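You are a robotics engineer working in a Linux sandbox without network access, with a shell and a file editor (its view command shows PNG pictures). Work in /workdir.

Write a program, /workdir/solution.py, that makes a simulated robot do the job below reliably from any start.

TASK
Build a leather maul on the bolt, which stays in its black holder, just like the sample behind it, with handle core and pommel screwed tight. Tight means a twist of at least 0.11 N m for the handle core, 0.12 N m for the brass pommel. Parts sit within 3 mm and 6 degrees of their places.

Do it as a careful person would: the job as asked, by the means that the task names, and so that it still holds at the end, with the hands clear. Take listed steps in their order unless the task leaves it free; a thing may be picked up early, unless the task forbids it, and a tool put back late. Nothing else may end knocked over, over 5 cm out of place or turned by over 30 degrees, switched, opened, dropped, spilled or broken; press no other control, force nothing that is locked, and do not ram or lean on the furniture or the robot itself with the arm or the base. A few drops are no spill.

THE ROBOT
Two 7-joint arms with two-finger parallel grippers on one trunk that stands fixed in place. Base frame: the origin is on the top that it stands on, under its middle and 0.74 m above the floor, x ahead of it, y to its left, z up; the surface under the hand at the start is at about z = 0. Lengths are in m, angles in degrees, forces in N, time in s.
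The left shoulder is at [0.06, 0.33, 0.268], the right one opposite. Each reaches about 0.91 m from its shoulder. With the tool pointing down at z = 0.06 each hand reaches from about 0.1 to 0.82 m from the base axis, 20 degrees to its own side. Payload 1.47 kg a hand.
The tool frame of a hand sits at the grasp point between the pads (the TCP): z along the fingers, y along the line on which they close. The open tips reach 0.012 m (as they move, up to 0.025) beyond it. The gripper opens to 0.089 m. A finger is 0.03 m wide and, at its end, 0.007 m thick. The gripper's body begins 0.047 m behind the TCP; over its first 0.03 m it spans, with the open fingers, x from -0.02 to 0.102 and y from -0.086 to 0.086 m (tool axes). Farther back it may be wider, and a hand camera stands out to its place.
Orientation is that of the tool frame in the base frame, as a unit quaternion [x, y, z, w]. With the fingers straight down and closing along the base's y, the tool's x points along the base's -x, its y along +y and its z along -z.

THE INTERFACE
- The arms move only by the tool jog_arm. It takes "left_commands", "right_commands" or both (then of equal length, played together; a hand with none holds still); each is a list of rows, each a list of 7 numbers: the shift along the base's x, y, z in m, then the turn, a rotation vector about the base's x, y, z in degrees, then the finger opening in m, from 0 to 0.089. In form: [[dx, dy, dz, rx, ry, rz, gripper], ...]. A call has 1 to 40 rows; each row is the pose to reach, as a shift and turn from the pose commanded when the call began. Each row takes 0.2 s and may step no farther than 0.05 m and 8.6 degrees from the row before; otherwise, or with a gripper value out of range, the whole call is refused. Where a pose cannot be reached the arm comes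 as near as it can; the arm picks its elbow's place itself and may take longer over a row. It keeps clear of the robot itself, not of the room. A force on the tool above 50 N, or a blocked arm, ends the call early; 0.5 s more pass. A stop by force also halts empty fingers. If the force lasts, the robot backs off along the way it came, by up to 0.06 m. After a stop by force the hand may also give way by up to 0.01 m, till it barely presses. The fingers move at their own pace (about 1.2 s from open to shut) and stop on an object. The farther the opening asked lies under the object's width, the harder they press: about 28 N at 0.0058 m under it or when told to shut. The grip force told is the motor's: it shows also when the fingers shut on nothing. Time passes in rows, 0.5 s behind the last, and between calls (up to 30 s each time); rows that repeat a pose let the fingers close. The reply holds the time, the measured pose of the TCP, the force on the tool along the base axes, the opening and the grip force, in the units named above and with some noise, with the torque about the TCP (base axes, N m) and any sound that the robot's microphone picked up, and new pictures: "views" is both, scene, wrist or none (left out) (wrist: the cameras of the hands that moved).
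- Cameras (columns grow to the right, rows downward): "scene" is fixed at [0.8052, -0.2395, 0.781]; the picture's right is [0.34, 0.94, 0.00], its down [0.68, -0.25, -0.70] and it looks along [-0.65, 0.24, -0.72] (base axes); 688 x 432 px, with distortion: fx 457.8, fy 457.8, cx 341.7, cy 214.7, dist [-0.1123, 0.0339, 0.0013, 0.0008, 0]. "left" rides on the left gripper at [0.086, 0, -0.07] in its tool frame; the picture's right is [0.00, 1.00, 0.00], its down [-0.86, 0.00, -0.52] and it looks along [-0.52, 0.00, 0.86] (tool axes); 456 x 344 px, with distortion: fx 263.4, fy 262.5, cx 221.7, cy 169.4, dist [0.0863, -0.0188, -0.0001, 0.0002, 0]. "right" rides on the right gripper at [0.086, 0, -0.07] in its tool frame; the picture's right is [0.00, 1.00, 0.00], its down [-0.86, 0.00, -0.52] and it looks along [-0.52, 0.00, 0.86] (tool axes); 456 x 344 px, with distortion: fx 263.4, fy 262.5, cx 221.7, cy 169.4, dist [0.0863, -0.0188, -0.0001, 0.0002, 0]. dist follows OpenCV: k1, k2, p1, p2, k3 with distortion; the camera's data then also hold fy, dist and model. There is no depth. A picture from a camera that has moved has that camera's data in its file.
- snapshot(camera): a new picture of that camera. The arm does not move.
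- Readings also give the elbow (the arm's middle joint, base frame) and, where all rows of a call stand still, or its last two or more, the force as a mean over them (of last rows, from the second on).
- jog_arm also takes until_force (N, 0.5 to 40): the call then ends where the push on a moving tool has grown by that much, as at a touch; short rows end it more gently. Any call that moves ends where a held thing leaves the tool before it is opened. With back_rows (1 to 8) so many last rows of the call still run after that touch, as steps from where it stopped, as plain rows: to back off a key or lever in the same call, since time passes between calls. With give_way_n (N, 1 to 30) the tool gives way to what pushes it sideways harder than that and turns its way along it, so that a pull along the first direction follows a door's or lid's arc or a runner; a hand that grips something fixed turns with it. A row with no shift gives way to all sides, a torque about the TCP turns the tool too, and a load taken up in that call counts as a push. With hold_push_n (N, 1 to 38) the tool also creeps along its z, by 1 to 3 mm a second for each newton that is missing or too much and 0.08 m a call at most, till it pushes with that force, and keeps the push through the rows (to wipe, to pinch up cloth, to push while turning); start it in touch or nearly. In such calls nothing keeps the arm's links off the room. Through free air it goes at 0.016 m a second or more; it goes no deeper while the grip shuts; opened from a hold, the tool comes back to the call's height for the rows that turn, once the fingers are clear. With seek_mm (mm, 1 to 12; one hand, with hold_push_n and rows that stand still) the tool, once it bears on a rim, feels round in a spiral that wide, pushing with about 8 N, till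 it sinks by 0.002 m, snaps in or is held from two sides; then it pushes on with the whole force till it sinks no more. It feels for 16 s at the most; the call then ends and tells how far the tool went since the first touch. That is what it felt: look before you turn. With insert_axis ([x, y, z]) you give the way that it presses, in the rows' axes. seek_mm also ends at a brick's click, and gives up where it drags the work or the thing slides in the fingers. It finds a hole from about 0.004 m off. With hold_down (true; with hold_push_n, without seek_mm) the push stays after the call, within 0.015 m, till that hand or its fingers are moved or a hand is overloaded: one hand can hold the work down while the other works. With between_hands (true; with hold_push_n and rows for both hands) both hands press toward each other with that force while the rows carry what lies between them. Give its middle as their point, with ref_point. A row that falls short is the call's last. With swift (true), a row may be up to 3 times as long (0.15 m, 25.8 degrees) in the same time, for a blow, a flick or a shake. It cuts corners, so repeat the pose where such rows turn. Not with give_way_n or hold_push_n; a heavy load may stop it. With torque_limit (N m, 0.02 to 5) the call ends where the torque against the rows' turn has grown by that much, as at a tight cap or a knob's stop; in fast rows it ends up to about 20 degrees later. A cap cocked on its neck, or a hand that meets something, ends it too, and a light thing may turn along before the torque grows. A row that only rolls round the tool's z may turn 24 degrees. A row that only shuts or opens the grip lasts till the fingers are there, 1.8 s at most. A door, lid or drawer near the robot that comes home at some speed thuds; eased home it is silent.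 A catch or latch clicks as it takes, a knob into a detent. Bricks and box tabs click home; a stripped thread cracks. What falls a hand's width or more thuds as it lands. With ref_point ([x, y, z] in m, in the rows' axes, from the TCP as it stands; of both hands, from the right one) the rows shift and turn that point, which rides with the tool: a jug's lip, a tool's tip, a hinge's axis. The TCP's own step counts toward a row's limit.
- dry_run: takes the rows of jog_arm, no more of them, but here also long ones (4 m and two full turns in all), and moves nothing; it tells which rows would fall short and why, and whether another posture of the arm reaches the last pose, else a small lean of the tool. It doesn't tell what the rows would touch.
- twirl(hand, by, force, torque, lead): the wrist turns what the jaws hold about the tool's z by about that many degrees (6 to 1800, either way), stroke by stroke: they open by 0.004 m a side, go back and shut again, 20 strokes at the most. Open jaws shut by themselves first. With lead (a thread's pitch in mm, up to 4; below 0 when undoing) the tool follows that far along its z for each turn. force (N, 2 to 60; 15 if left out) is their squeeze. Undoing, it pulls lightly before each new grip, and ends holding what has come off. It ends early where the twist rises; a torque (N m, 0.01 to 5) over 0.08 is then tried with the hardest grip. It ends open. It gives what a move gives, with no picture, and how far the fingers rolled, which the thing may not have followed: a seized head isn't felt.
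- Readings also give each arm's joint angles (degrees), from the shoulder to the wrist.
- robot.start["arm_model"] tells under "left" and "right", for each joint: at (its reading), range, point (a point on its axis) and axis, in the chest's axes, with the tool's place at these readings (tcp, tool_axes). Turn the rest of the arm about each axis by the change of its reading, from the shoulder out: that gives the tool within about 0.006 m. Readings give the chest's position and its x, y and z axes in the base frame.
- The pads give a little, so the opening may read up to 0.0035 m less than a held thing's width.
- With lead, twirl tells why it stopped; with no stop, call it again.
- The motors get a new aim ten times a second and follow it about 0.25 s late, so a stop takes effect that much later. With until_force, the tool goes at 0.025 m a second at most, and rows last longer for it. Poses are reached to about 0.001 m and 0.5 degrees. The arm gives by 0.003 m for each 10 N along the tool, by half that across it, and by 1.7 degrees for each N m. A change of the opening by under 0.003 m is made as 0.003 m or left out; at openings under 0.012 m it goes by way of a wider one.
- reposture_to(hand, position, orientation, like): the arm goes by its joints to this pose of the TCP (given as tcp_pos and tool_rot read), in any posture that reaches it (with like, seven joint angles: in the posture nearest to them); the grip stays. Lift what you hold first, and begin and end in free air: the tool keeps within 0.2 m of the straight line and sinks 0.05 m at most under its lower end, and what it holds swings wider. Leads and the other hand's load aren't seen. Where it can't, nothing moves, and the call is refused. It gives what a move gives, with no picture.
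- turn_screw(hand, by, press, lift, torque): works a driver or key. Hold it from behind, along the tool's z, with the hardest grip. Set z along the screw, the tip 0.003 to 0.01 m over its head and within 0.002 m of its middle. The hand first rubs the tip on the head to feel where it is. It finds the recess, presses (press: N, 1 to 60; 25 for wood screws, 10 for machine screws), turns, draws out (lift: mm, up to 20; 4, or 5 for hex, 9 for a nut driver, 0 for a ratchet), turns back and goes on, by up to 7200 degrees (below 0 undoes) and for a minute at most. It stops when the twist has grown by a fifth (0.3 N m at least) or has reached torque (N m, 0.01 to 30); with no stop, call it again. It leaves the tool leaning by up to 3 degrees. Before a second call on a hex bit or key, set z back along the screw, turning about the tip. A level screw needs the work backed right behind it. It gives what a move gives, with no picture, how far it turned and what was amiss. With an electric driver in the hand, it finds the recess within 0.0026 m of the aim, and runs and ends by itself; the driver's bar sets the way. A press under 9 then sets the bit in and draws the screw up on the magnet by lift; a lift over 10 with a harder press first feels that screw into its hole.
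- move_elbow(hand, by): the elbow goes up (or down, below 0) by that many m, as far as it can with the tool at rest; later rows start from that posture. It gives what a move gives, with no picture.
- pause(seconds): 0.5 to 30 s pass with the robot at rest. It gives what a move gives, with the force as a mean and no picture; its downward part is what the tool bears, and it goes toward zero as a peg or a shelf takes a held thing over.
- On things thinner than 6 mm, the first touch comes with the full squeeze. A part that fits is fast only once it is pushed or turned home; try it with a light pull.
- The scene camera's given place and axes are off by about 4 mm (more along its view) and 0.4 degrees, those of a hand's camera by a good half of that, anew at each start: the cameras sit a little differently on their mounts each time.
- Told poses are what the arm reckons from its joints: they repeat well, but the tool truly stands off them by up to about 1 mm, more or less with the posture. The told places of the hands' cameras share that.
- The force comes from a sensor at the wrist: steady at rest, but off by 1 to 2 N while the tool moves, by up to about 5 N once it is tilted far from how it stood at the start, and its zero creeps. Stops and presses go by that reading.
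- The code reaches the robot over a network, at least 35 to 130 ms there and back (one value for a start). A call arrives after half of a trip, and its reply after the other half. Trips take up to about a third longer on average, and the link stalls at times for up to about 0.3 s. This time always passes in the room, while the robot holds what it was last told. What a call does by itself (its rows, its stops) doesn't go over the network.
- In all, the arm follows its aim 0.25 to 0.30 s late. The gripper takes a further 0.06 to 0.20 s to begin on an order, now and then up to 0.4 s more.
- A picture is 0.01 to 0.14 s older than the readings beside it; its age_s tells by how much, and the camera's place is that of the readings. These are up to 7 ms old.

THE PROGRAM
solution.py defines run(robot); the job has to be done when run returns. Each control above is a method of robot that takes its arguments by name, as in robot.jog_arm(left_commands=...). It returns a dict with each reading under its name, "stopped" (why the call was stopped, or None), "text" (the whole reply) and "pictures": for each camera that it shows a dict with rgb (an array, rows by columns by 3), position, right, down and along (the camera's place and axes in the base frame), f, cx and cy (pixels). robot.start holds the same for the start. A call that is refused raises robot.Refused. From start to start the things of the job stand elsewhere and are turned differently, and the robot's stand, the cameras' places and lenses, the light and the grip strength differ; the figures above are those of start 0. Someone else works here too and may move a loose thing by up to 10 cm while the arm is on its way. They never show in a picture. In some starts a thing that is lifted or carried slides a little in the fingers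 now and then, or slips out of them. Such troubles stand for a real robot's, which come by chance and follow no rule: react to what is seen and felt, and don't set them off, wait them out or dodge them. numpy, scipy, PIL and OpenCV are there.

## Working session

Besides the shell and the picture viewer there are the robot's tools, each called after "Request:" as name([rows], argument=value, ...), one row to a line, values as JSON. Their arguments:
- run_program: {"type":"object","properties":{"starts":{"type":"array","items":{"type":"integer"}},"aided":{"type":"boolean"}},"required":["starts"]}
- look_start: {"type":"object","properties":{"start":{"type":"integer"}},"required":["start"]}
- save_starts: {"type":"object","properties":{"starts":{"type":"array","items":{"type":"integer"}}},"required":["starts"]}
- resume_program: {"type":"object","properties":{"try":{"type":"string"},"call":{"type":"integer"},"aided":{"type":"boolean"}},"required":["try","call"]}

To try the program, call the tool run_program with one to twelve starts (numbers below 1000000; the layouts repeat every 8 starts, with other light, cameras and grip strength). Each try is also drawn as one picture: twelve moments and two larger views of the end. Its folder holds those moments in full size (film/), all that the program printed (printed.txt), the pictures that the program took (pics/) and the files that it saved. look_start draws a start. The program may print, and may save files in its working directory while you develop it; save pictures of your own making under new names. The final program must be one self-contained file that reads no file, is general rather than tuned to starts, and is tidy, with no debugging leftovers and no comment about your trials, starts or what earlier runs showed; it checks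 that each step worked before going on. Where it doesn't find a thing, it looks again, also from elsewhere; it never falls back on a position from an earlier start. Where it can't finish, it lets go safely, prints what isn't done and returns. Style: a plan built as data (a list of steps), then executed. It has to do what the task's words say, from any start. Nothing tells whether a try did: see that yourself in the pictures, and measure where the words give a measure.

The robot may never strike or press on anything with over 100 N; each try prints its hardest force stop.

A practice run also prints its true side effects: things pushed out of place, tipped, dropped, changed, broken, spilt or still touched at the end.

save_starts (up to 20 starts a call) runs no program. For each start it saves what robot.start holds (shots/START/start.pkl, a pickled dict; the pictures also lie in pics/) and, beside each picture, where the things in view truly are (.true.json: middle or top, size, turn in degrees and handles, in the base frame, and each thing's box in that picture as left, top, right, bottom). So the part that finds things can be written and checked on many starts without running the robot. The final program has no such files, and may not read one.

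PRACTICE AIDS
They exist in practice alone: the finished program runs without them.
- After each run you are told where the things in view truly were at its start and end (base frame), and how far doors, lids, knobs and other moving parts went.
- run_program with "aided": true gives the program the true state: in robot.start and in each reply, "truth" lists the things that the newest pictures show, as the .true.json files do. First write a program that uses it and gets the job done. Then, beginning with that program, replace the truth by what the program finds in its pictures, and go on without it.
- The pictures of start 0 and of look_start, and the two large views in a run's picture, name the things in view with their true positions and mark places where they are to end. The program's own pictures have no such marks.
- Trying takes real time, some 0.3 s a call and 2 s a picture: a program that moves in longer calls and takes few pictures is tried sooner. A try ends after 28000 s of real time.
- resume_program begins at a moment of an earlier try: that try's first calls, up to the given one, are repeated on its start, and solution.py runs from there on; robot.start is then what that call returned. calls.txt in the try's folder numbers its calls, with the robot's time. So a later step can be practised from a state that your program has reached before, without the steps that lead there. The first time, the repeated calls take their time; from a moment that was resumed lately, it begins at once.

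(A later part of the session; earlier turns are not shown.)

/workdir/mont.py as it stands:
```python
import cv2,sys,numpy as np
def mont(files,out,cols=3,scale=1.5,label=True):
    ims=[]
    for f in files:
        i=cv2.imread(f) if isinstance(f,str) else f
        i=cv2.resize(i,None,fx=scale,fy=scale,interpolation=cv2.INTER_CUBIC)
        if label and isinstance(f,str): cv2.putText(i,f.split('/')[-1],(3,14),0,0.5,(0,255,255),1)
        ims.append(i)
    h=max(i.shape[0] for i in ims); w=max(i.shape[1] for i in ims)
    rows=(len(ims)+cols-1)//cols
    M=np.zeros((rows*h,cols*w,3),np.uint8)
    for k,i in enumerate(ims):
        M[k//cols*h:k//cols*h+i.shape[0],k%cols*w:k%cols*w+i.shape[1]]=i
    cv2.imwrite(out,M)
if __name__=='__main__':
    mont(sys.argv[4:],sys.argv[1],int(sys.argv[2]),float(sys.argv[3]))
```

View /workdir/tmp/z.png

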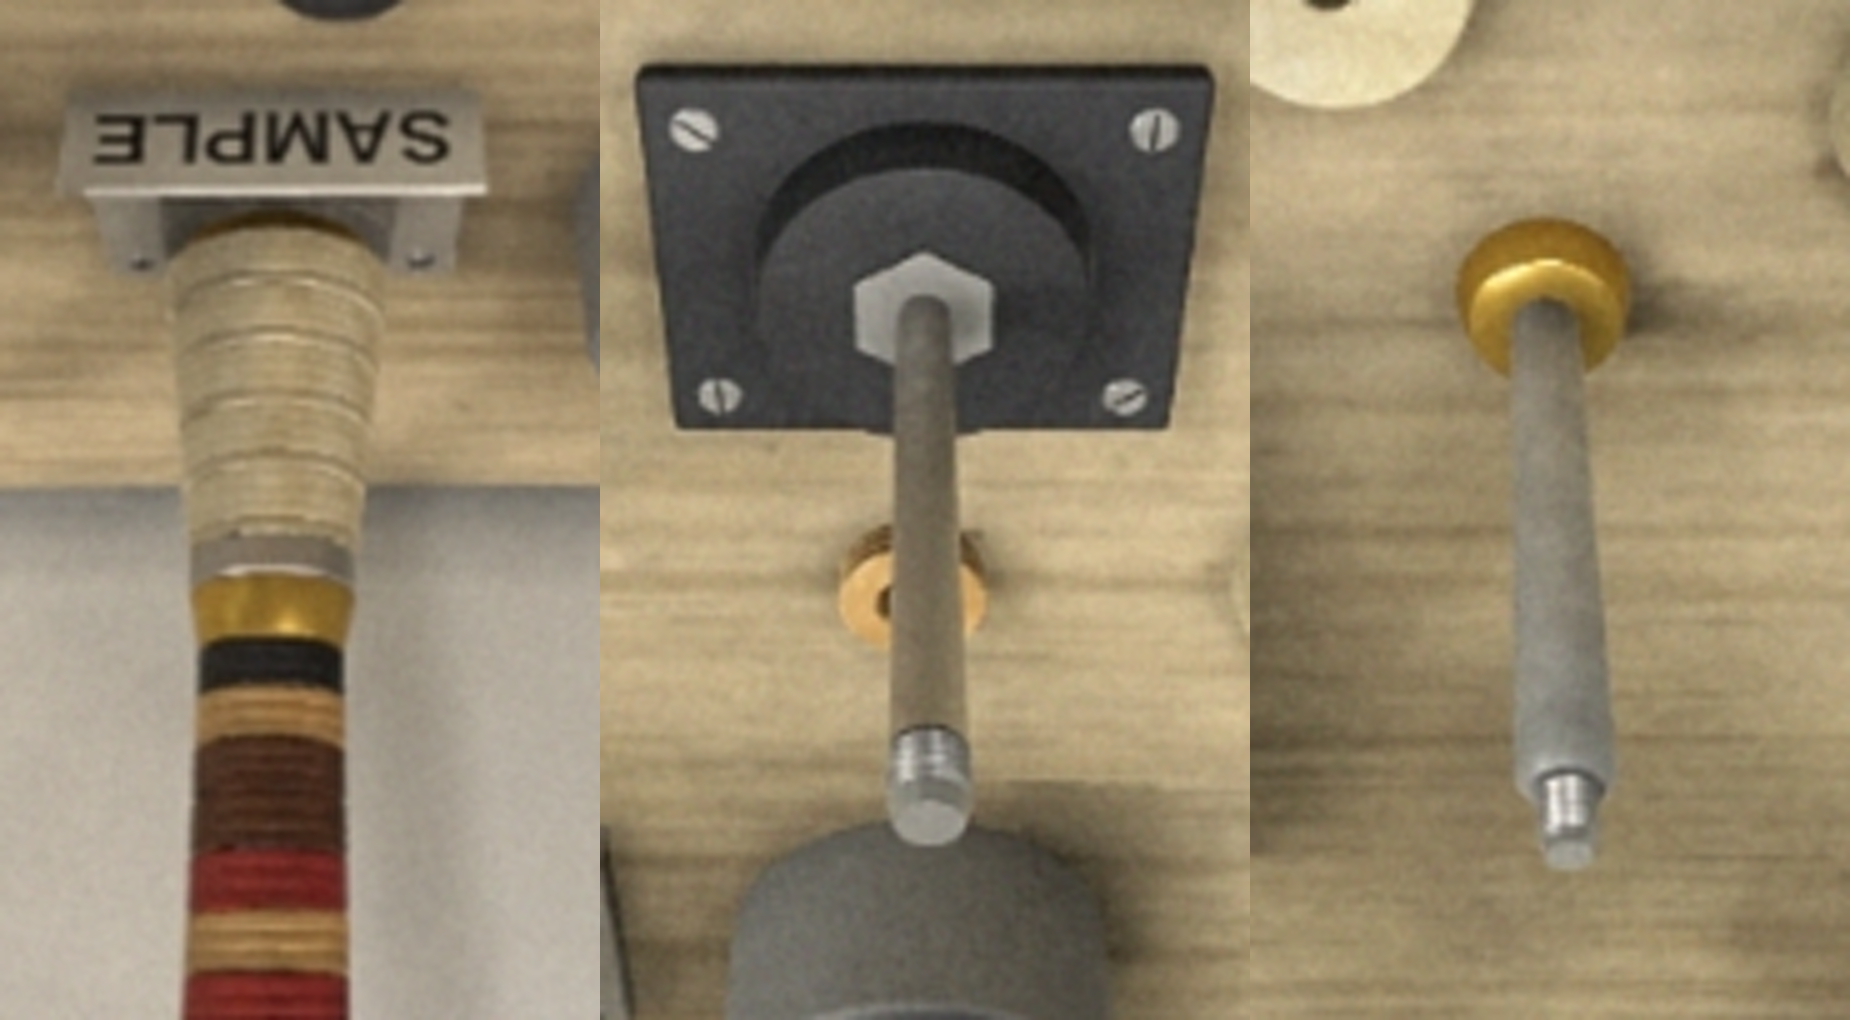

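View /workdir/runs/003_start0/film.png

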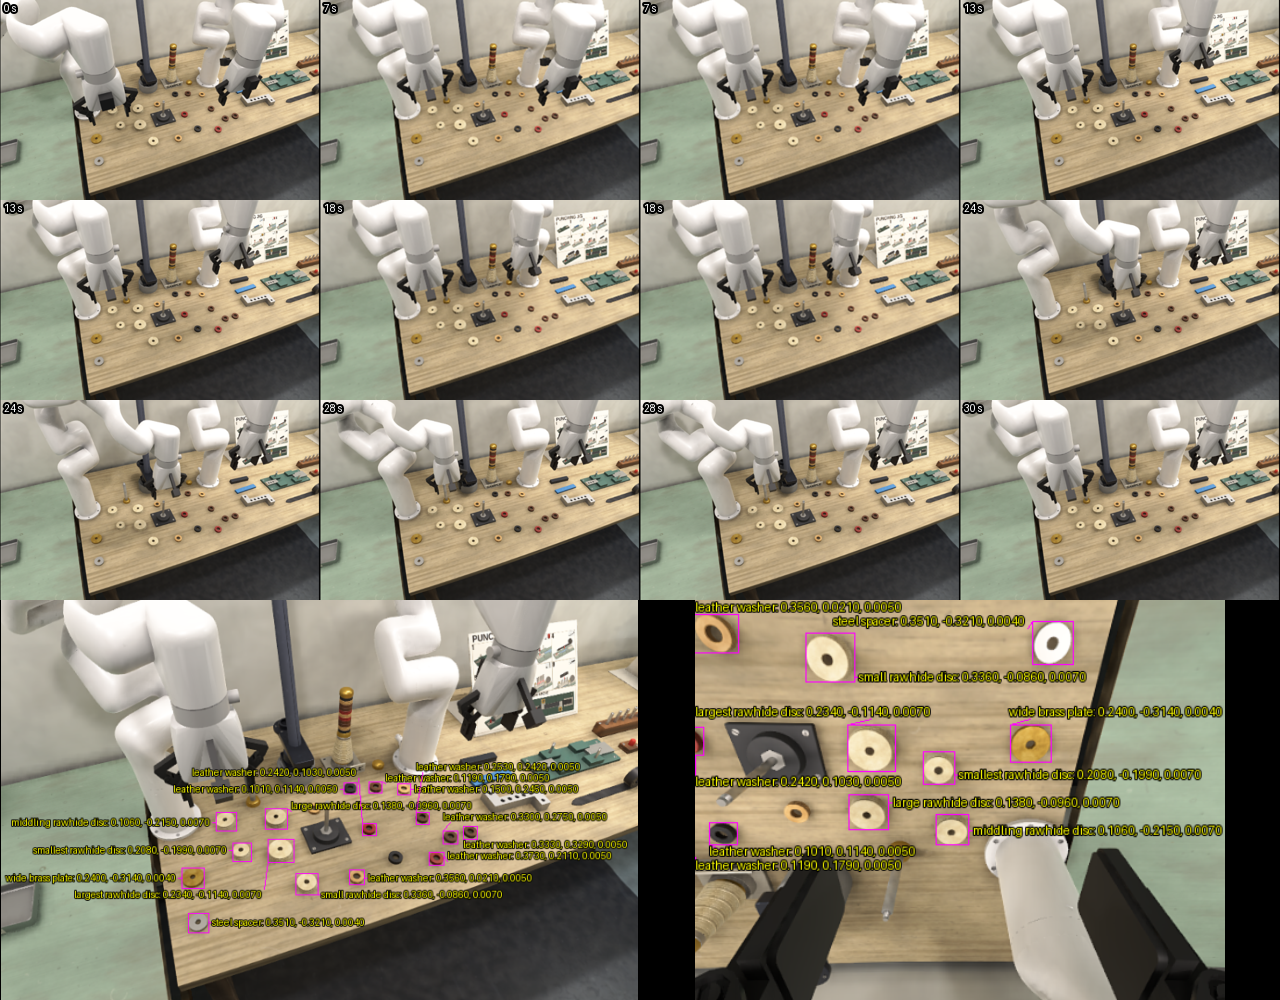

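```bash
cd /workdir; cat > geo.py <<'EOF'
import numpy as np, cv2, json
def load(path):
    d=json.load(open(path[:-4]+'.json')); d={k:(np.array(v,float) if isinstance(v,list) else v) for k,v in d.items()}
    d['rgb']=cv2.imread(path)[:,:,::-1].copy(); return d
def proj(p,P):
    P=np.asarray(P,float)-p['position']
    z=P@p['along']; x=P@p['right']/z; y=P@p['down']/z
    k1,k2,p1,p2,k3=p['dist']; r=x*x+y*y; g=1+k1*r+k2*r*r+k3*r**3
    return np.stack([p['cx']+p['f']*(x*g+2*p1*x*y+p2*(r+2*x*x)),p['cy']+p['fy']*(y*g+p1*(r+2*y*y)+2*p2*x*y)],-1)
def ray(p,uv):
    K=np.array([[p['f'],0,p['cx']],[0,p['fy'],p['cy']],[0,0,1]])
    n=cv2.undistortPoints(np.array(uv,float).reshape(-1,1,2),K,p['dist']).reshape(-1,2)
    d=n[:,:1]*p['right']+n[:,1:]*p['down']+p['along']
    return (d/np.linalg.norm(d,axis=1)[:,None]).squeeze()
def atz(p,uv,z):
    d=ray(p,uv); return p['position']+d*((z-p['position'][2])/d[...,2])[...,None]
def tri(obs):
    A=np.zeros((3,3));b=np.zeros(3)
    for p,uv in obs:
        d=ray(p,uv);M=np.eye(3)-np.outer(d,d);A+=M;b+=M@p['position']
    X=np.linalg.solve(A,b)
    return X,[np.round(proj(p,X)-uv,1) for p,uv in obs]
def plane(p,o,u,v,nu,nv,res):
    a,b=np.meshgrid(np.arange(nu)*res,np.arange(nv)*res)
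    P=np.array(o)+a[...,None]*np.array(u)+b[...,None]*np.array(v)
    uv=proj(p,P).astype(np.float32)
    return cv2.remap(p['rgb'],uv[...,0],uv[...,1],cv2.INTER_CUBIC)
def side(p,xy,z0,z1,w=0.04,res=0.00025):
    d=np.array([*xy,0])-p['position']; d[2]=0; d/=np.linalg.norm(d); u=np.array([d[1],-d[0],0])
    im=plane(p,np.array([*xy,z1])-u*w,u,[0,0,-1],int(2*w/res),int((z1-z0)/res),res)[:,:,::-1].copy()
    for z in np.arange(np.ceil(z0*100)/100,z1,0.01):
        y=int(round((z1-z)/res)); cv2.line(im,(0,y),(25,y),(255,0,0),1); cv2.putText(im,'%d'%round(z*1000),(26,y+4),0,0.4,(255,0,0),1)
    for a in np.arange(-w,w,0.01):
        x=int(round((a+w)/res)); cv2.line(im,(x,0),(x,im.shape[0]),(0,255,0),1) if abs(a)<1e-6 else cv2.line(im,(x,0),(x,15),(255,0,0),1)
    return im
EOF
python3 -c "
from geo import *
P=lambda n:load('runs/003_start0/pics/'+n+'.png')
a,b,c,d,e=P('011_right'),P('012_right'),P('013_right'),P('014_right'),P('002_right')
s=1.1
print('bolt tip',tri([(a,((1045-1004)/s,(542-378)/s)),(b,((1756-1506)/s,(592-378)/s)),(c,(160+330/5-.5,130+822/5-.5))]))
print('bolt head',tri([(a,((1101-1004)/s,(501-378)/s)),(b,((1753-1506)/s,(523-378)/s)),(c,(160+324/5-.5,130+318/5-.5))]))
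print('core tip',tri([(a,((1236-1004)/s,(691-378)/s)),(d,(170+320/5-.5,130+855/5-.5)),(e,(182/s,300/s))]))
print('core base',atz(d,(170+295/5-.5,130+320/5-.5),0.014))
l=P('007_left');m=P('005_left');n=P('010_left')
print('pommel',tri([(l,((1658-1506)/s,181/s)),(m,((745-502)/s,247/s)),(b,((1560-1506)/s,(662-378)/s))]))
print('sample collar',tri([(l,(160+272/5-.5,140+620/5-.5)),(m,((812-502)/s,317/s))]))
print(atz(c,(160+43/5,130+75/5),0.006),atz(c,(160+613/5,130+75/5),0.006),atz(c,(160+75/5,130+428/5),0.006))
"
```

```text
bolt tip (array([ 0.2273781 , -0.00321609,  0.11704662]), [array([-0.2,  0.8]), array([ 0.1, -1.1]), array([0.1, 0.1])])
bolt head (array([ 0.22818201, -0.00273543,  0.02302904]), [array([ 0.2, -1.2]), array([-0.2,  1.1]), array([-0.1,  0.4])])
core tip (array([ 0.05891941, -0.13844783,  0.11976925]), [array([0.6, 0.6]), array([ 0.1, -3.4]), array([-0.7,  1. ])])
core base [ 0.06732256 -0.13760914  0.014     ]
pommel (array([0.04551111, 0.22192586, 0.0046529 ]), [array([-0. , -0.6]), array([0.3, 0.9]), array([-0.3, -0.7])])
sample collar (array([0.02282998, 0.12978611, 0.11552879]), [array([-0.4, -0.3]), array([0.3, 0.2])])
[0.26692059 0.0450138  0.006     ] [ 0.26728358 -0.05224934  0.006     ] [0.18776901 0.04661638 0.006     ]
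```

```bash
cd /workdir; cat > base.py <<'EOF'
import numpy as np, pickle
from scipy.spatial.transform import Rotation as Rot

def down(yaw, tilt=0):
    return Rot.from_euler('z', yaw, degrees=True)*Rot.from_euler('x',180,degrees=True)*Rot.from_euler('y',tilt,degrees=True)

class R:
    def __init__(s, robot):
        s.r=robot; s.last=robot.start; s.log=[]
        s.yaw={'left':180.,'right':180.}; s.tilt={'left':0.,'right':0.}; s.g={'left':0.089,'right':0.089}
        s.cmd={h:s.pose(h) for h in ('left','right')}
    def pose(s,h):
        return np.array(s.last[h+'_tcp_pos']), Rot.from_quat(s.last[h+'_tool_rot'])
    def rows(s,h,p,yaw,tilt,g,step=0.03,hold=1):
        p0,R0=s.cmd[h]; y0=s.yaw[h]; t0=s.tilt[h]
        n=int(max(1,np.ceil(np.linalg.norm(p-p0)/step),np.ceil((abs(yaw-y0)+abs(tilt-t0))/7.5)))
        rows=[]
        for i in range(1,n+1):
            f=i/n
            rv=(down(y0+(yaw-y0)*f,t0+(tilt-t0)*f)*R0.inv()).as_rotvec(degrees=True)
            rows.append([*((np.array(p)-p0)*f),*rv,g])
        rows+= [rows[-1]]*hold
        return [[float(v) for v in r] for r in rows]
    def go(s,h,p,yaw=None,tilt=0,g=None,views='wrist',step=0.03,hold=1,**kw):
        yaw=s.yaw[h] if yaw is None else yaw
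        g=s.g[h] if g is None else g
        s.last=s.r.jog_arm(**{h+'_commands':s.rows(h,p,yaw,tilt,g,step,hold)},views=views,**kw)
        s.yaw[h]=yaw; s.tilt[h]=tilt; s.g[h]=g
        s.cmd[h]=(np.array(p,float),down(yaw,tilt))
        if s.last['stopped'] or np.linalg.norm(s.pose(h)[0]-p)>0.004: s.cmd[h]=s.pose(h); print(s.last['text'].split('\n')[0:2], s.last['text'].split('\n')[-3:])
        s.log.append(s.last)
        o=s.last
        print(len(s.log),h,np.round(p,4),yaw,tilt,g,'->',o[h+'_tcp_pos'],o[h+'_joint angles'],'F',o[h+'_wrist_force'],'gap',o[h+'_finger_gap'],o['stopped'],o['time_s'])
        return s.last
    def dry(s,h,p,yaw,tilt=0,g=0.05):
        o=s.r.dry_run(**{h+'_commands':s.rows(h,p,yaw,tilt,g,hold=0)})
        print('dry',h,p,yaw,tilt,g,{k:v for k,v in o.items() if k not in('pictures',)})
EOF
cat base.py > solution.py; cat >> solution.py <<'EOF'
def run(robot):
    r=R(robot)
    try:
        r.go('left',[0.36,0.30,0.30],270,views='none')
        r.go('left',[0.30,0.30,0.30],360,views='none')
        r.go('right',[0.55,-0.16,0.36],160,views='scene')
        r.go('right',[0.55,-0.16,0.36],160,g=0.045,views='scene',hold=6)
        r.go('right',[0.55,-0.16,0.36],70,views='scene')
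        r.go('right',[0.55,-0.16,0.36],-20,views='scene')
        r.go('right',[0.36,-0.22,0.30],0,views='none',g=0.089)
        r.go('right',[0.16,-0.14,0.20],0)
        r.go('right',[0.16,-0.10,0.17],30)
        r.go('right',[0.16,-0.18,0.17],-40)
        r.dry('right',[0.06,-0.14,0.10],0)
        r.dry('right',[0.106,-0.215,0.025],0,g=0.065)
        r.dry('right',[0.106,-0.215,0.025],40,g=0.065)
        r.dry('right',[0.073,-0.113,0.025],0,g=0.07)
        r.dry('right',[0.10,-0.007,0.025],0,g=0.07)
        r.dry('right',[0.12,-0.253,0.025],45,g=0.065)
        r.go('right',[0.30,-0.30,0.30],0,views='none')
        r.go('left',[0.30,0.13,0.20],360,-45,views='none')
        r.go('left',[0.18,0.13,0.17],360,-58)
        r.go('left',[0.20,0.17,0.20],360,0)
        r.go('left',[0.16,0.20,0.10],350,0)
        r.go('left',[0.13,0.20,0.06],350,0)
        for yaw in (360,330,300):
            r.dry('left',[0.045,0.222,0.028],yaw)
        r.dry('left',[0.045,0.222,0.028],360,-20)
        r.dry('left',[0.077,0.228,0.028],340)
        r.dry('left',[0.101,0.114,0.028],360)
        r.go('left',[0.20,0.17,0.20],360,0)
        r.go('left',[0.30,0.30,0.30],360,views='scene')
    finally:
        pickle.dump(r.log,open('log.pkl','wb'))
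EOF
```

```text
(no output)
```

Request:
run_program(starts=[0])

```text
start 0: the program crashed; ended at 26 s after 10 calls; force stops 0; side effects: none; picture: runs/004_start0/film.png
truly, at the start (base frame, m): wide brass plate middle [0.24, -0.314, 0.004], turned 92.0 degrees; largest rawhide disc middle [0.234, -0.114, 0.007], turned 112.0 degrees; large rawhide disc middle [0.138, -0.096, 0.007], turned 60.0 degrees; middling rawhide disc middle [0.106, -0.215, 0.007], turned 57.0 degrees; small rawhide disc middle [0.336, -0.086, 0.007], turned 126.0 degrees; smallest rawhide disc middle [0.208, -0.199, 0.007], turned 72.0 degrees; steel spacer middle [0.351, -0.321, 0.004], turned 129.0 degrees; leather washer middle [0.101, 0.114, 0.005], turned 100.0 degrees; leather washer middle [0.356, 0.021, 0.005], turned 120.0 degrees; leather washer middle [0.119, 0.179, 0.005], turned 95.0 degrees; leather washer middle [0.333, 0.329, 0.005], turned 92.0 degrees; leather washer middle [0.242, 0.103, 0.005], turned 126.0 degrees; leather washer middle [0.15, 0.245, 0.005], turned 68.0 degrees; leather washer middle [0.373, 0.211, 0.005], turned 88.0 degrees; leather washer middle [0.33, 0.275, 0.005], turned 105.0 degrees; leather washer middle [0.253, 0.242, 0.005], turned 110.0 degrees
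truly, at the end (base frame, m): wide brass plate middle [0.24, -0.314, 0.004], turned 92.0 degrees; largest rawhide disc middle [0.234, -0.114, 0.007], turned 112.0 degrees; large rawhide disc middle [0.138, -0.096, 0.007], turned 60.0 degrees; middling rawhide disc middle [0.106, -0.215, 0.007], turned 57.0 degrees; small rawhide disc middle [0.336, -0.086, 0.007], turned 126.0 degrees; smallest rawhide disc middle [0.208, -0.199, 0.007], turned 72.0 degrees; steel spacer middle [0.351, -0.321, 0.004], turned 129.0 degrees; leather washer middle [0.101, 0.114, 0.005], turned 100.0 degrees; leather washer middle [0.356, 0.021, 0.005], turned 120.0 degrees; leather washer middle [0.119, 0.179, 0.005], turned 95.0 degrees; leather washer middle [0.333, 0.329, 0.005], turned 92.0 degrees; leather washer middle [0.242, 0.103, 0.005], turned 126.0 degrees; leather washer middle [0.15, 0.245, 0.005], turned 68.0 degrees; leather washer middle [0.373, 0.211, 0.005], turned 88.0 degrees; leather washer middle [0.33, 0.275, 0.005], turned 105.0 degrees; leather washer middle [0.253, 0.242, 0.005], turned 110.0 degrees
] 160 0 0.045 -> [0.55, -0.1601, 0.3597] [74.8, 18.4, -68.2, 84.3, 17.0, 88.7, -152.9] F [-0.1, -0.2, 0.5] gap 0.0451 None 11.5
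5 right [ 0.55 -0.16  0.36] 70 0 0.045 -> [0.55, -0.1599, 0.3596] [81.5, 31.8, -87.0, 83.2, 31.7, 94.0, -72.3] F [0.2, -0.1, 0.0] gap 0.0451 None 14.8
6 right [ 0.55 -0.16  0.36] -20 0 0.045 -> [0.5502, -0.1606, 0.3598] [79.1, 46.5, -100.1, 81.2, 47.1, 103.3, 8.5] F [-0.1, 0.4, 0.3] gap 0.0451 None 18.1
7 right [ 0.36 -0.22  0.3 ] 0 0 0.089 -> [0.3597, -0.2201, 0.3001] [122.7, 60.6, -132.5, 130.2, 40.3, 97.5, -22.7] F [0.2, 0.1, 0.2] gap 0.0888 None 20.4
['time_s: 24.5', 'left_tcp_pos: [0.3, 0.2998, 0.3006]'] ['hardest press of base, trunk or arm so far: 76 N', 'stops so far: 1', 'stopped in row 8 (right hand): the arm was blocked (forearm on something outside); the commanded pose is now the measured one']
8 right [ 0.16 -0.14  0.2 ] 0 0 0.089 -> [0.2116, -0.1582, 0.2273] [146.3, 92.8, -136.1, 150.7, 48.6, 112.7, -12.2] F [-0.1, 0.1, 0.0] gap 0.0888 stopped in row 8 (right hand): the arm was blocked (forearm on something outside); the commanded pose is now the measured one 24.5
['time_s: 26.3', 'left_tcp_pos: [0.3, 0.2998, 0.3005]'] ['hardest press of base, trunk or arm so far: 76 N', 'stops so far: 2', 'stopped in row 2 (right hand): the arm was blocked (forearm on something outside); the commanded pose is now the measured one']
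9 right [ 0.16 -0.1   0.17] 30 0 0.089 -> [0.2077, -0.1529, 0.2228] [144.8, 95.9, -135.5, 150.5, 50.4, 115.6, -15.7] F [-0.2, 0.3, -0.2] gap 0.0888 stopped in row 2 (right hand): the arm was blocked (forearm on something outside); the commanded pose is now the measured one 26.3
Traceback (most recent call last):
  File "solution.py", line 50, in run
    r.go('right',[0.16,-0.18,0.17],-40)
    ~~~~^^^^^^^^^^^^^^^^^^^^^^^^^^^^^^^
  File "solution.py", line 27, in go
    s.last=s.r.jog_arm(**{h+'_commands':s.rows(h,p,yaw,tilt,g,step,hold)},views=views,**kw)
           ~~~~~~~~~~~^^^^^^^^^^^^^^^^^^^^^^^^^^^^^^^^^^^^^^^^^^^^^^^^^^^^^^^^^^^^^^^^^^^^^
Refused: row 1 steps farther than a row can; nothing moved
```

```bash
cd /workdir; cut -c1-220 runs/004_start0/printed.txt | head -8; ls runs/004_start0/film runs/004_start0/pics | tr '\n' ' '; python3 mont.py tmp/a.png 3 1.0 $(ls runs/004_start0/pics/*_scene.png | grep -v 000_) $(ls runs/004_start0/film/* | tail -2)
```

```text
1 left [0.36 0.3  0.3 ] 270 0 0.089 -> [0.3598, 0.3, 0.2997] [16.2, -35.4, -7.9, 136.3, -4.7, 79.1, -79.2] F [0.0, -0.1, -0.1] gap 0.0888 None 3.3
2 left [0.3 0.3 0.3] 360 0 0.089 -> [0.3002, 0.2996, 0.2998] [-6.4, -48.8, 9.0, 143.5, 6.8, 84.9, -1.2] F [0.1, 0.0, 0.0] gap 0.0888 None 6.6
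3 right [ 0.55 -0.16  0.36] 160 0 0.089 -> [0.5498, -0.1598, 0.3597] [74.9, 18.4, -68.3, 84.3, 17.0, 88.8, -152.9] F [0.0, 0.2, 0.3] gap 0.0888 None 8.6
4 right [ 0.55 -0.16  0.36] 160 0 0.045 -> [0.55, -0.1601, 0.3597] [74.8, 18.4, -68.2, 84.3, 17.0, 88.7, -152.9] F [-0.1, -0.2, 0.5] gap 0.0451 None 11.5
5 right [ 0.55 -0.16  0.36] 70 0 0.045 -> [0.55, -0.1599, 0.3596] [81.5, 31.8, -87.0, 83.2, 31.7, 94.0, -72.3] F [0.2, -0.1, 0.0] gap 0.0451 None 14.8
6 right [ 0.55 -0.16  0.36] -20 0 0.045 -> [0.5502, -0.1606, 0.3598] [79.1, 46.5, -100.1, 81.2, 47.1, 103.3, 8.5] F [-0.1, 0.4, 0.3] gap 0.0451 None 18.1
7 right [ 0.36 -0.22  0.3 ] 0 0 0.089 -> [0.3597, -0.2201, 0.3001] [122.7, 60.6, -132.5, 130.2, 40.3, 97.5, -22.7] F [0.2, 0.1, 0.2] gap 0.0888 None 20.4
['time_s: 24.5', 'left_tcp_pos: [0.3, 0.2998, 0.3006]'] ['hardest press of base, trunk or arm so far: 76 N', 'stops so far: 1', 'stopped in row 8 (right hand): the arm was blocked (forearm on something outside); the comm
runs/004_start0/film: 00_0s.png 01_7s.png 02_7s.png 03_9s.png 04_12s.png 05_12s.png 06_15s.png 07_15s.png 08_18s.png 09_24s.png 10_24s.png 11_26s.png  runs/004_start0/pics: 000_left.json 000_left.png 000_right.json 000_right.png 000_scene.json 000_scene.png 004_scene.json 004_scene.png 005_scene.json 005_scene.png 006_scene.json 006_scene.png 007_scene.json 007_scene.png 009_right.json 009_right.png 011_right.json 011_right.png 
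```

View /workdir/tmp/a.png

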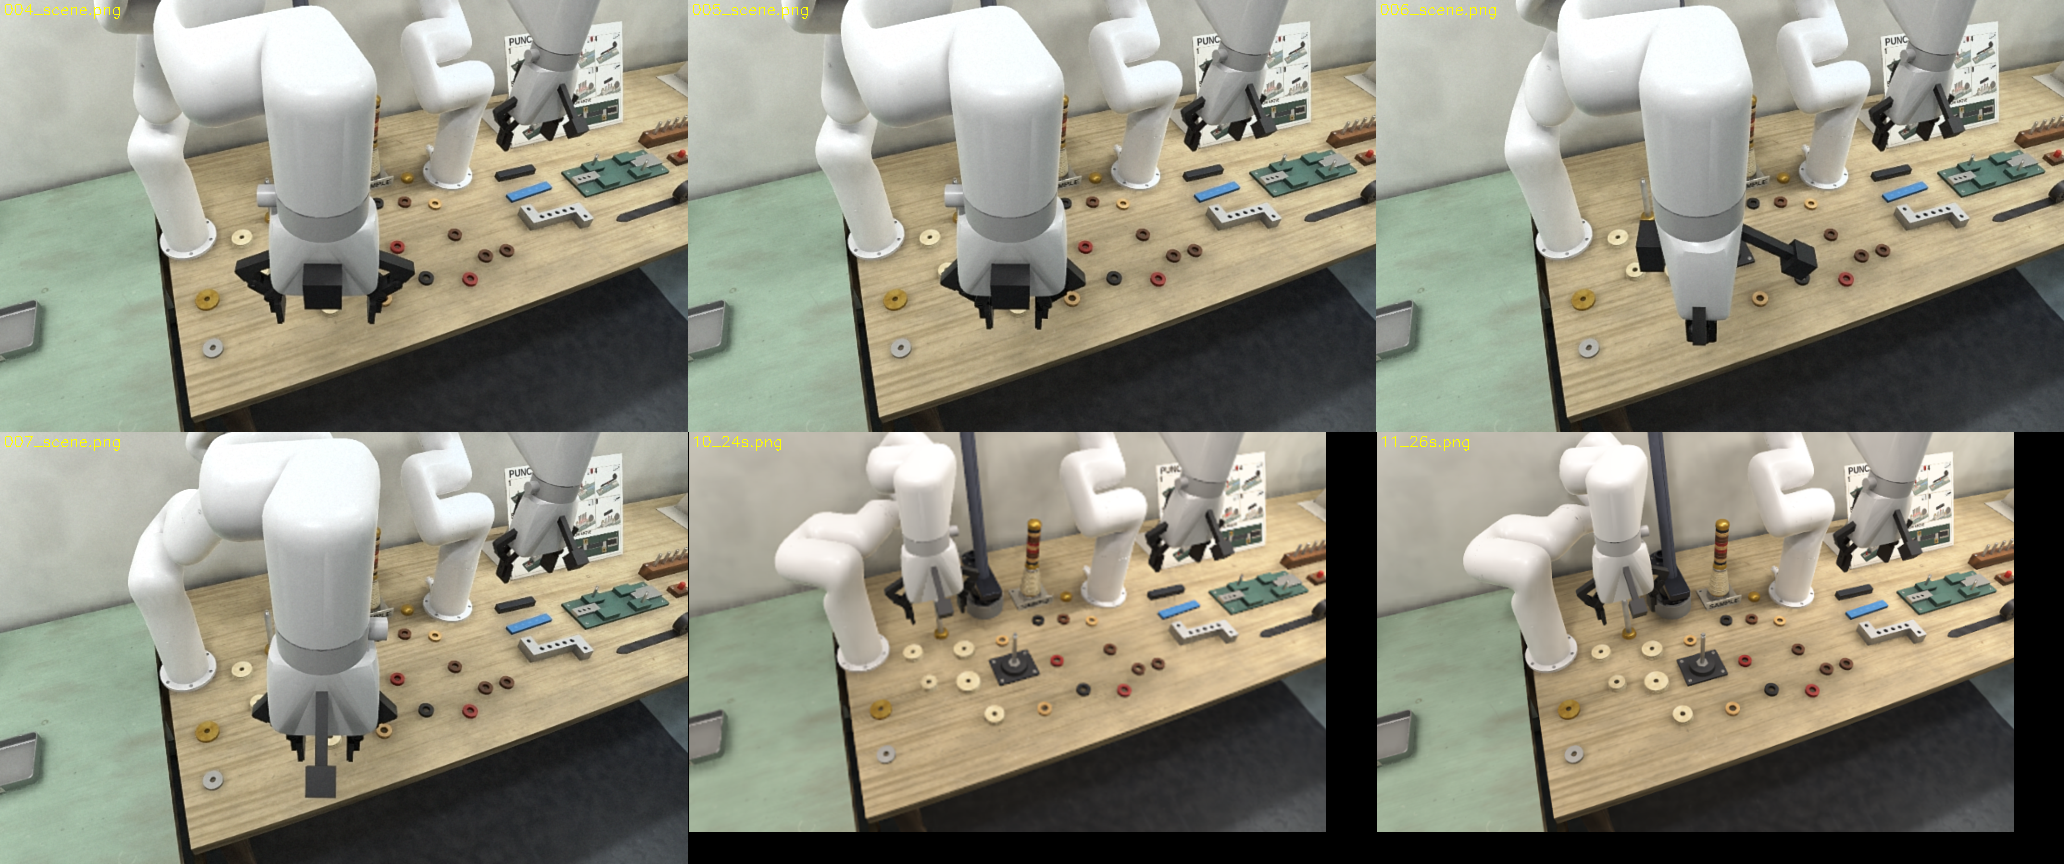

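```bash
cd /workdir; cat > kin.py <<'EOF'
import numpy as np, pickle
from scipy.spatial.transform import Rotation as Rot
M=pickle.load(open('/workdir/shots/0/start.pkl','rb'))['arm_model']
def fk(h,q):
    m=M[h]; P=np.array(m['point'])+[0,0,.268]; A=np.array(m['axis']); A/=np.linalg.norm(A,axis=1)[:,None]
    R=np.eye(3);t=np.zeros(3);pts=[];ax=[]
    for i in range(7):
        pts.append(R@P[i]+t);ax.append(R@A[i])
        Ri=Rot.from_rotvec(A[i]*np.radians(q[i]-m['at'][i])).as_matrix()
        t=t+R@(P[i]-Ri@P[i]);R=R@Ri
    return np.array(pts),np.array(ax),R@(np.array(m['tcp'])+[0,0,.268])+t,R@np.array(m['tool_axes']).T
EOF
python3 -c "
from kin import *
from geo import *
np.set_printoptions(precision=3,suppress=True)
p,a,t,R=fk('right',[146.3, 92.8, -136.1, 150.7, 48.6, 112.7, -12.2]);print(p,a,t)
for h in ('left','right'):
  p,a,t,R=fk(h,[0]*7);print(h,p,a,t,R)
P=lambda n:load('runs/003_start0/pics/'+n+'.png')
s=1.1
print('table back',atz(P('007_left'),(160+20/5,140+490/5),0), atz(P('002_right'),(200/s,343/s),0))
Q=lambda n:load('runs/004_start0/pics/'+n+'.png')
ims=[side(Q(n),(0.55,-0.16),0.32,0.68,w=0.12,res=0.0005) for n in ('004_scene','005_scene','006_scene','007_scene')]
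cv2.imwrite('tmp/z.png',np.hstack(ims))
"
```

```text
[[ 0.06  -0.33   0.268]
 [ 0.06  -0.33   0.268]
 [-0.183 -0.168  0.254]
 [-0.165 -0.136  0.291]
 [ 0.135 -0.141  0.473]
 [ 0.135 -0.141  0.473]
 [ 0.211 -0.157  0.377]] [[ 0.     0.     1.   ]
 [-0.555 -0.832  0.   ]
 [-0.831  0.554 -0.049]
 [ 0.428  0.581 -0.693]
 [ 0.899 -0.191  0.395]
 [ 0.211  0.978 -0.005]
 [ 0.008 -0.007 -1.   ]] [ 0.212 -0.158  0.227]
left [[ 0.06   0.33   0.268]
 [ 0.06   0.33   0.268]
 [ 0.06   0.33   0.561]
 [ 0.113  0.33   0.561]
 [ 0.035  0.33   0.903]
 [ 0.035  0.33   0.903]
 [-0.041  0.33   1.   ]] [[ 0.  0. -1.]
 [ 0.  1.  0.]
 [ 0.  0. -1.]
 [ 0.  1.  0.]
 [ 0.  0. -1.]
 [ 0.  1.  0.]
 [ 0.  0. -1.]] [-0.041  0.33   1.15 ] [[-1. -0. -0.]
 [ 0. -1. -0.]
 [-0. -0.  1.]]
right [[ 0.06  -0.33   0.268]
 [ 0.06  -0.33   0.268]
 [ 0.06  -0.33   0.561]
 [ 0.113 -0.33   0.561]
 [ 0.035 -0.33   0.903]
 [ 0.035 -0.33   0.903]
 [-0.041 -0.33   1.   ]] [[ 0.  0.  1.]
 [ 0.  1.  0.]
 [ 0. -0.  1.]
 [ 0.  1.  0.]
 [ 0.  0.  1.]
 [ 0.  1. -0.]
 [ 0.  0.  1.]] [-0.041 -0.33   1.15 ] [[-1. -0.  0.]
 [ 0. -1.  0.]
 [ 0.  0.  1.]]
table back [-0.232  0.243  0.   ] [-0.233 -0.126  0.   ]
```

View /workdir/tmp/z.png

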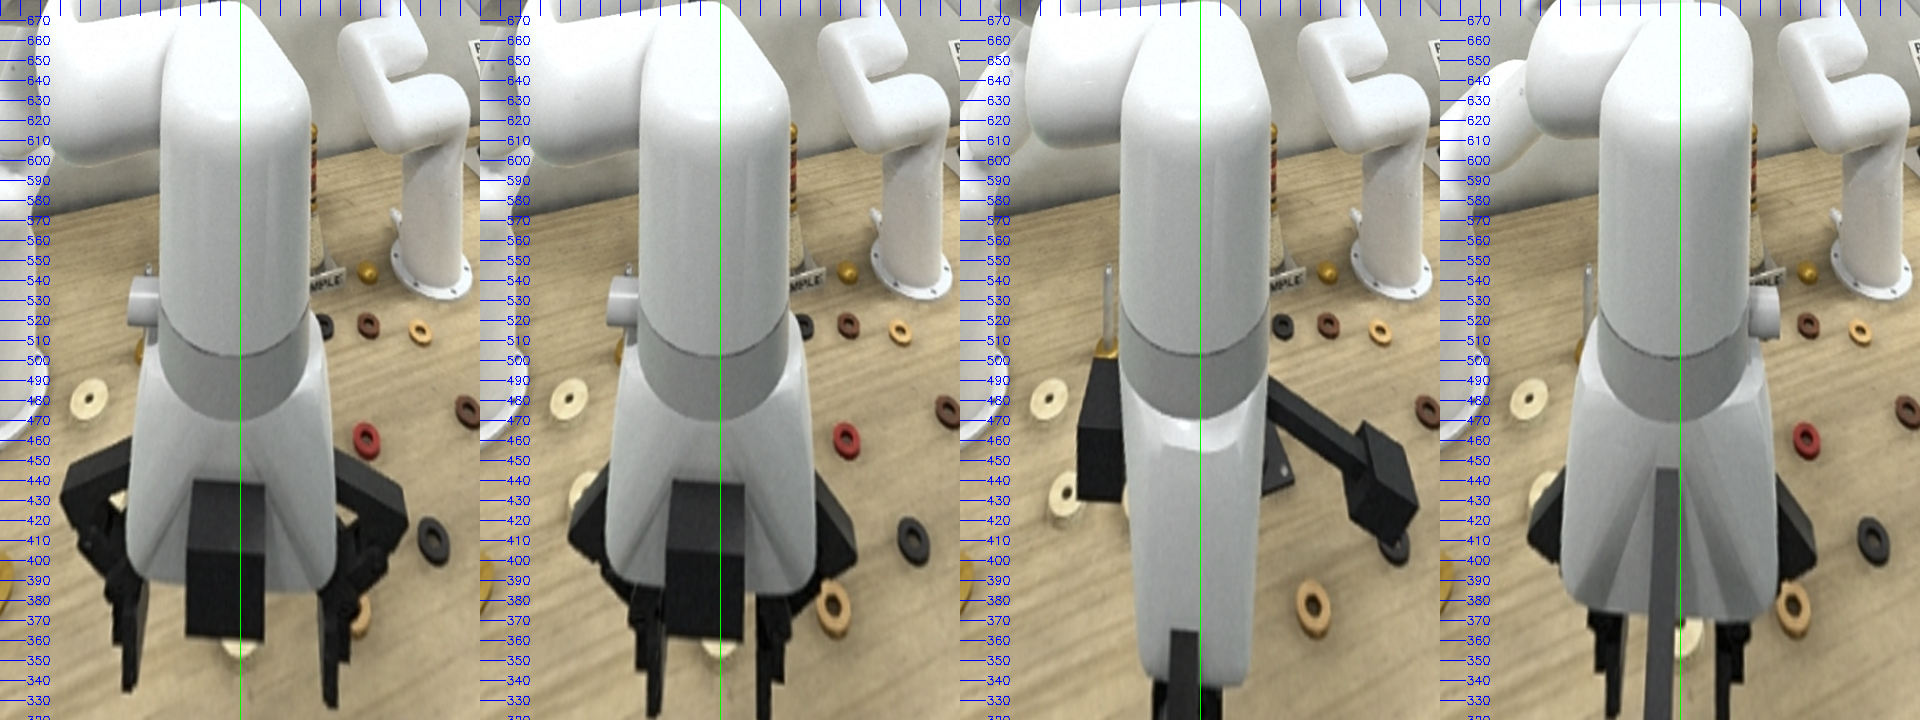

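```bash
cd /workdir; python3 -c "
from geo import *
ims=[]
for s in (8,9,10,11,4,5,6,7):
    p=load(f'shots/{s}/pics/000_scene.png')
    res=0.002
    im=plane(p,[-0.35,-0.5,0],[0,1,0],[1,0,0],500,470,res)[:,:,::-1].copy()
    for x in np.arange(-0.3,0.61,0.1):
        y=int(round((x+0.35)/res)); cv2.line(im,(0,y),(500,y),(255,0,0),1); cv2.putText(im,'%.1f'%x,(0,y-2),0,0.4,(0,255,255),1)
    for x in np.arange(-0.4,0.5,0.1):
        y=int(round((x+0.5)/res)); cv2.line(im,(y,0),(y,470),(255,0,0),1)
    cv2.putText(im,str(s%8),(250,20),0,0.8,(0,0,255),2)
    ims.append(im)
cv2.imwrite('tmp/z.png',np.vstack([np.hstack(ims[:4]),np.hstack(ims[4:])]))
"
```

```text
(no output)
```

View /workdir/tmp/z.png

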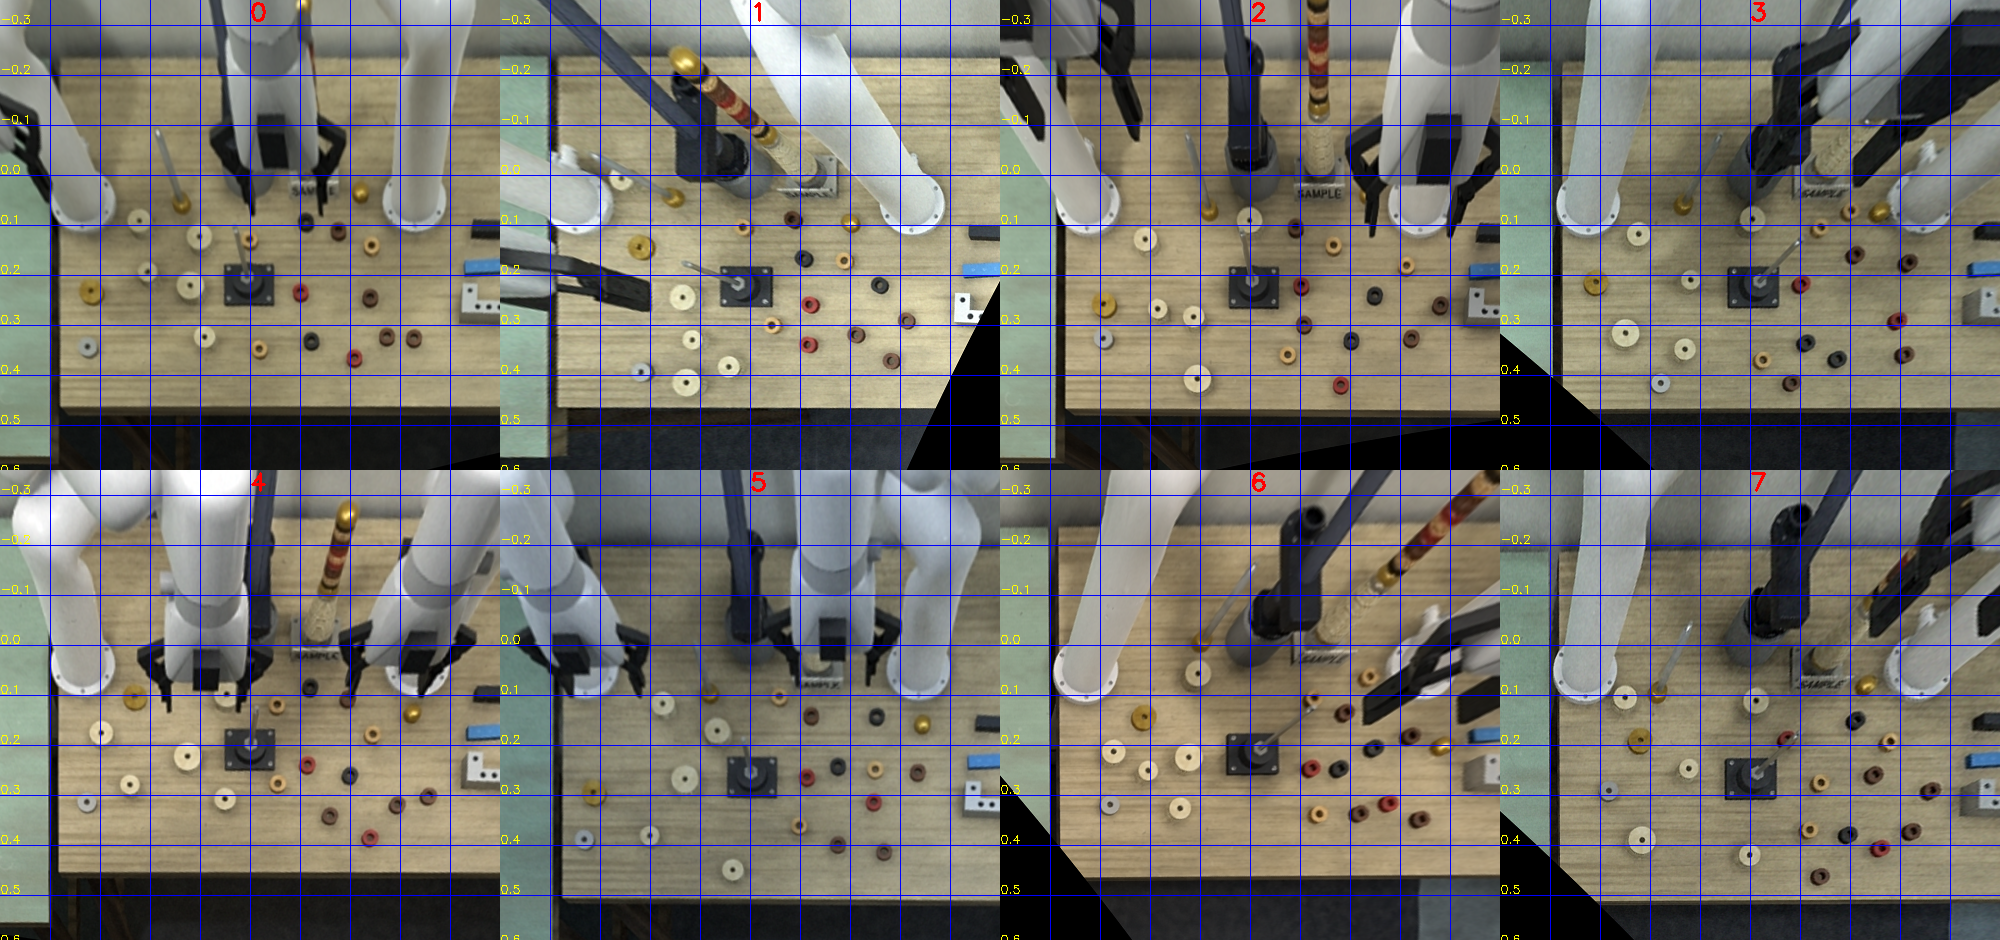

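```bash
cd /workdir; python3 -c "
from geo import *
ims=[]
for s in (2,14,6,10,9):
    p=load(f'shots/{s}/pics/000_scene.png')
    ims.append(side(p,(0,0),-0.04,0.5,w=0.12,res=0.0006))
cv2.imwrite('tmp/z.png',np.hstack(ims))
"
```

```text
(no output)
```

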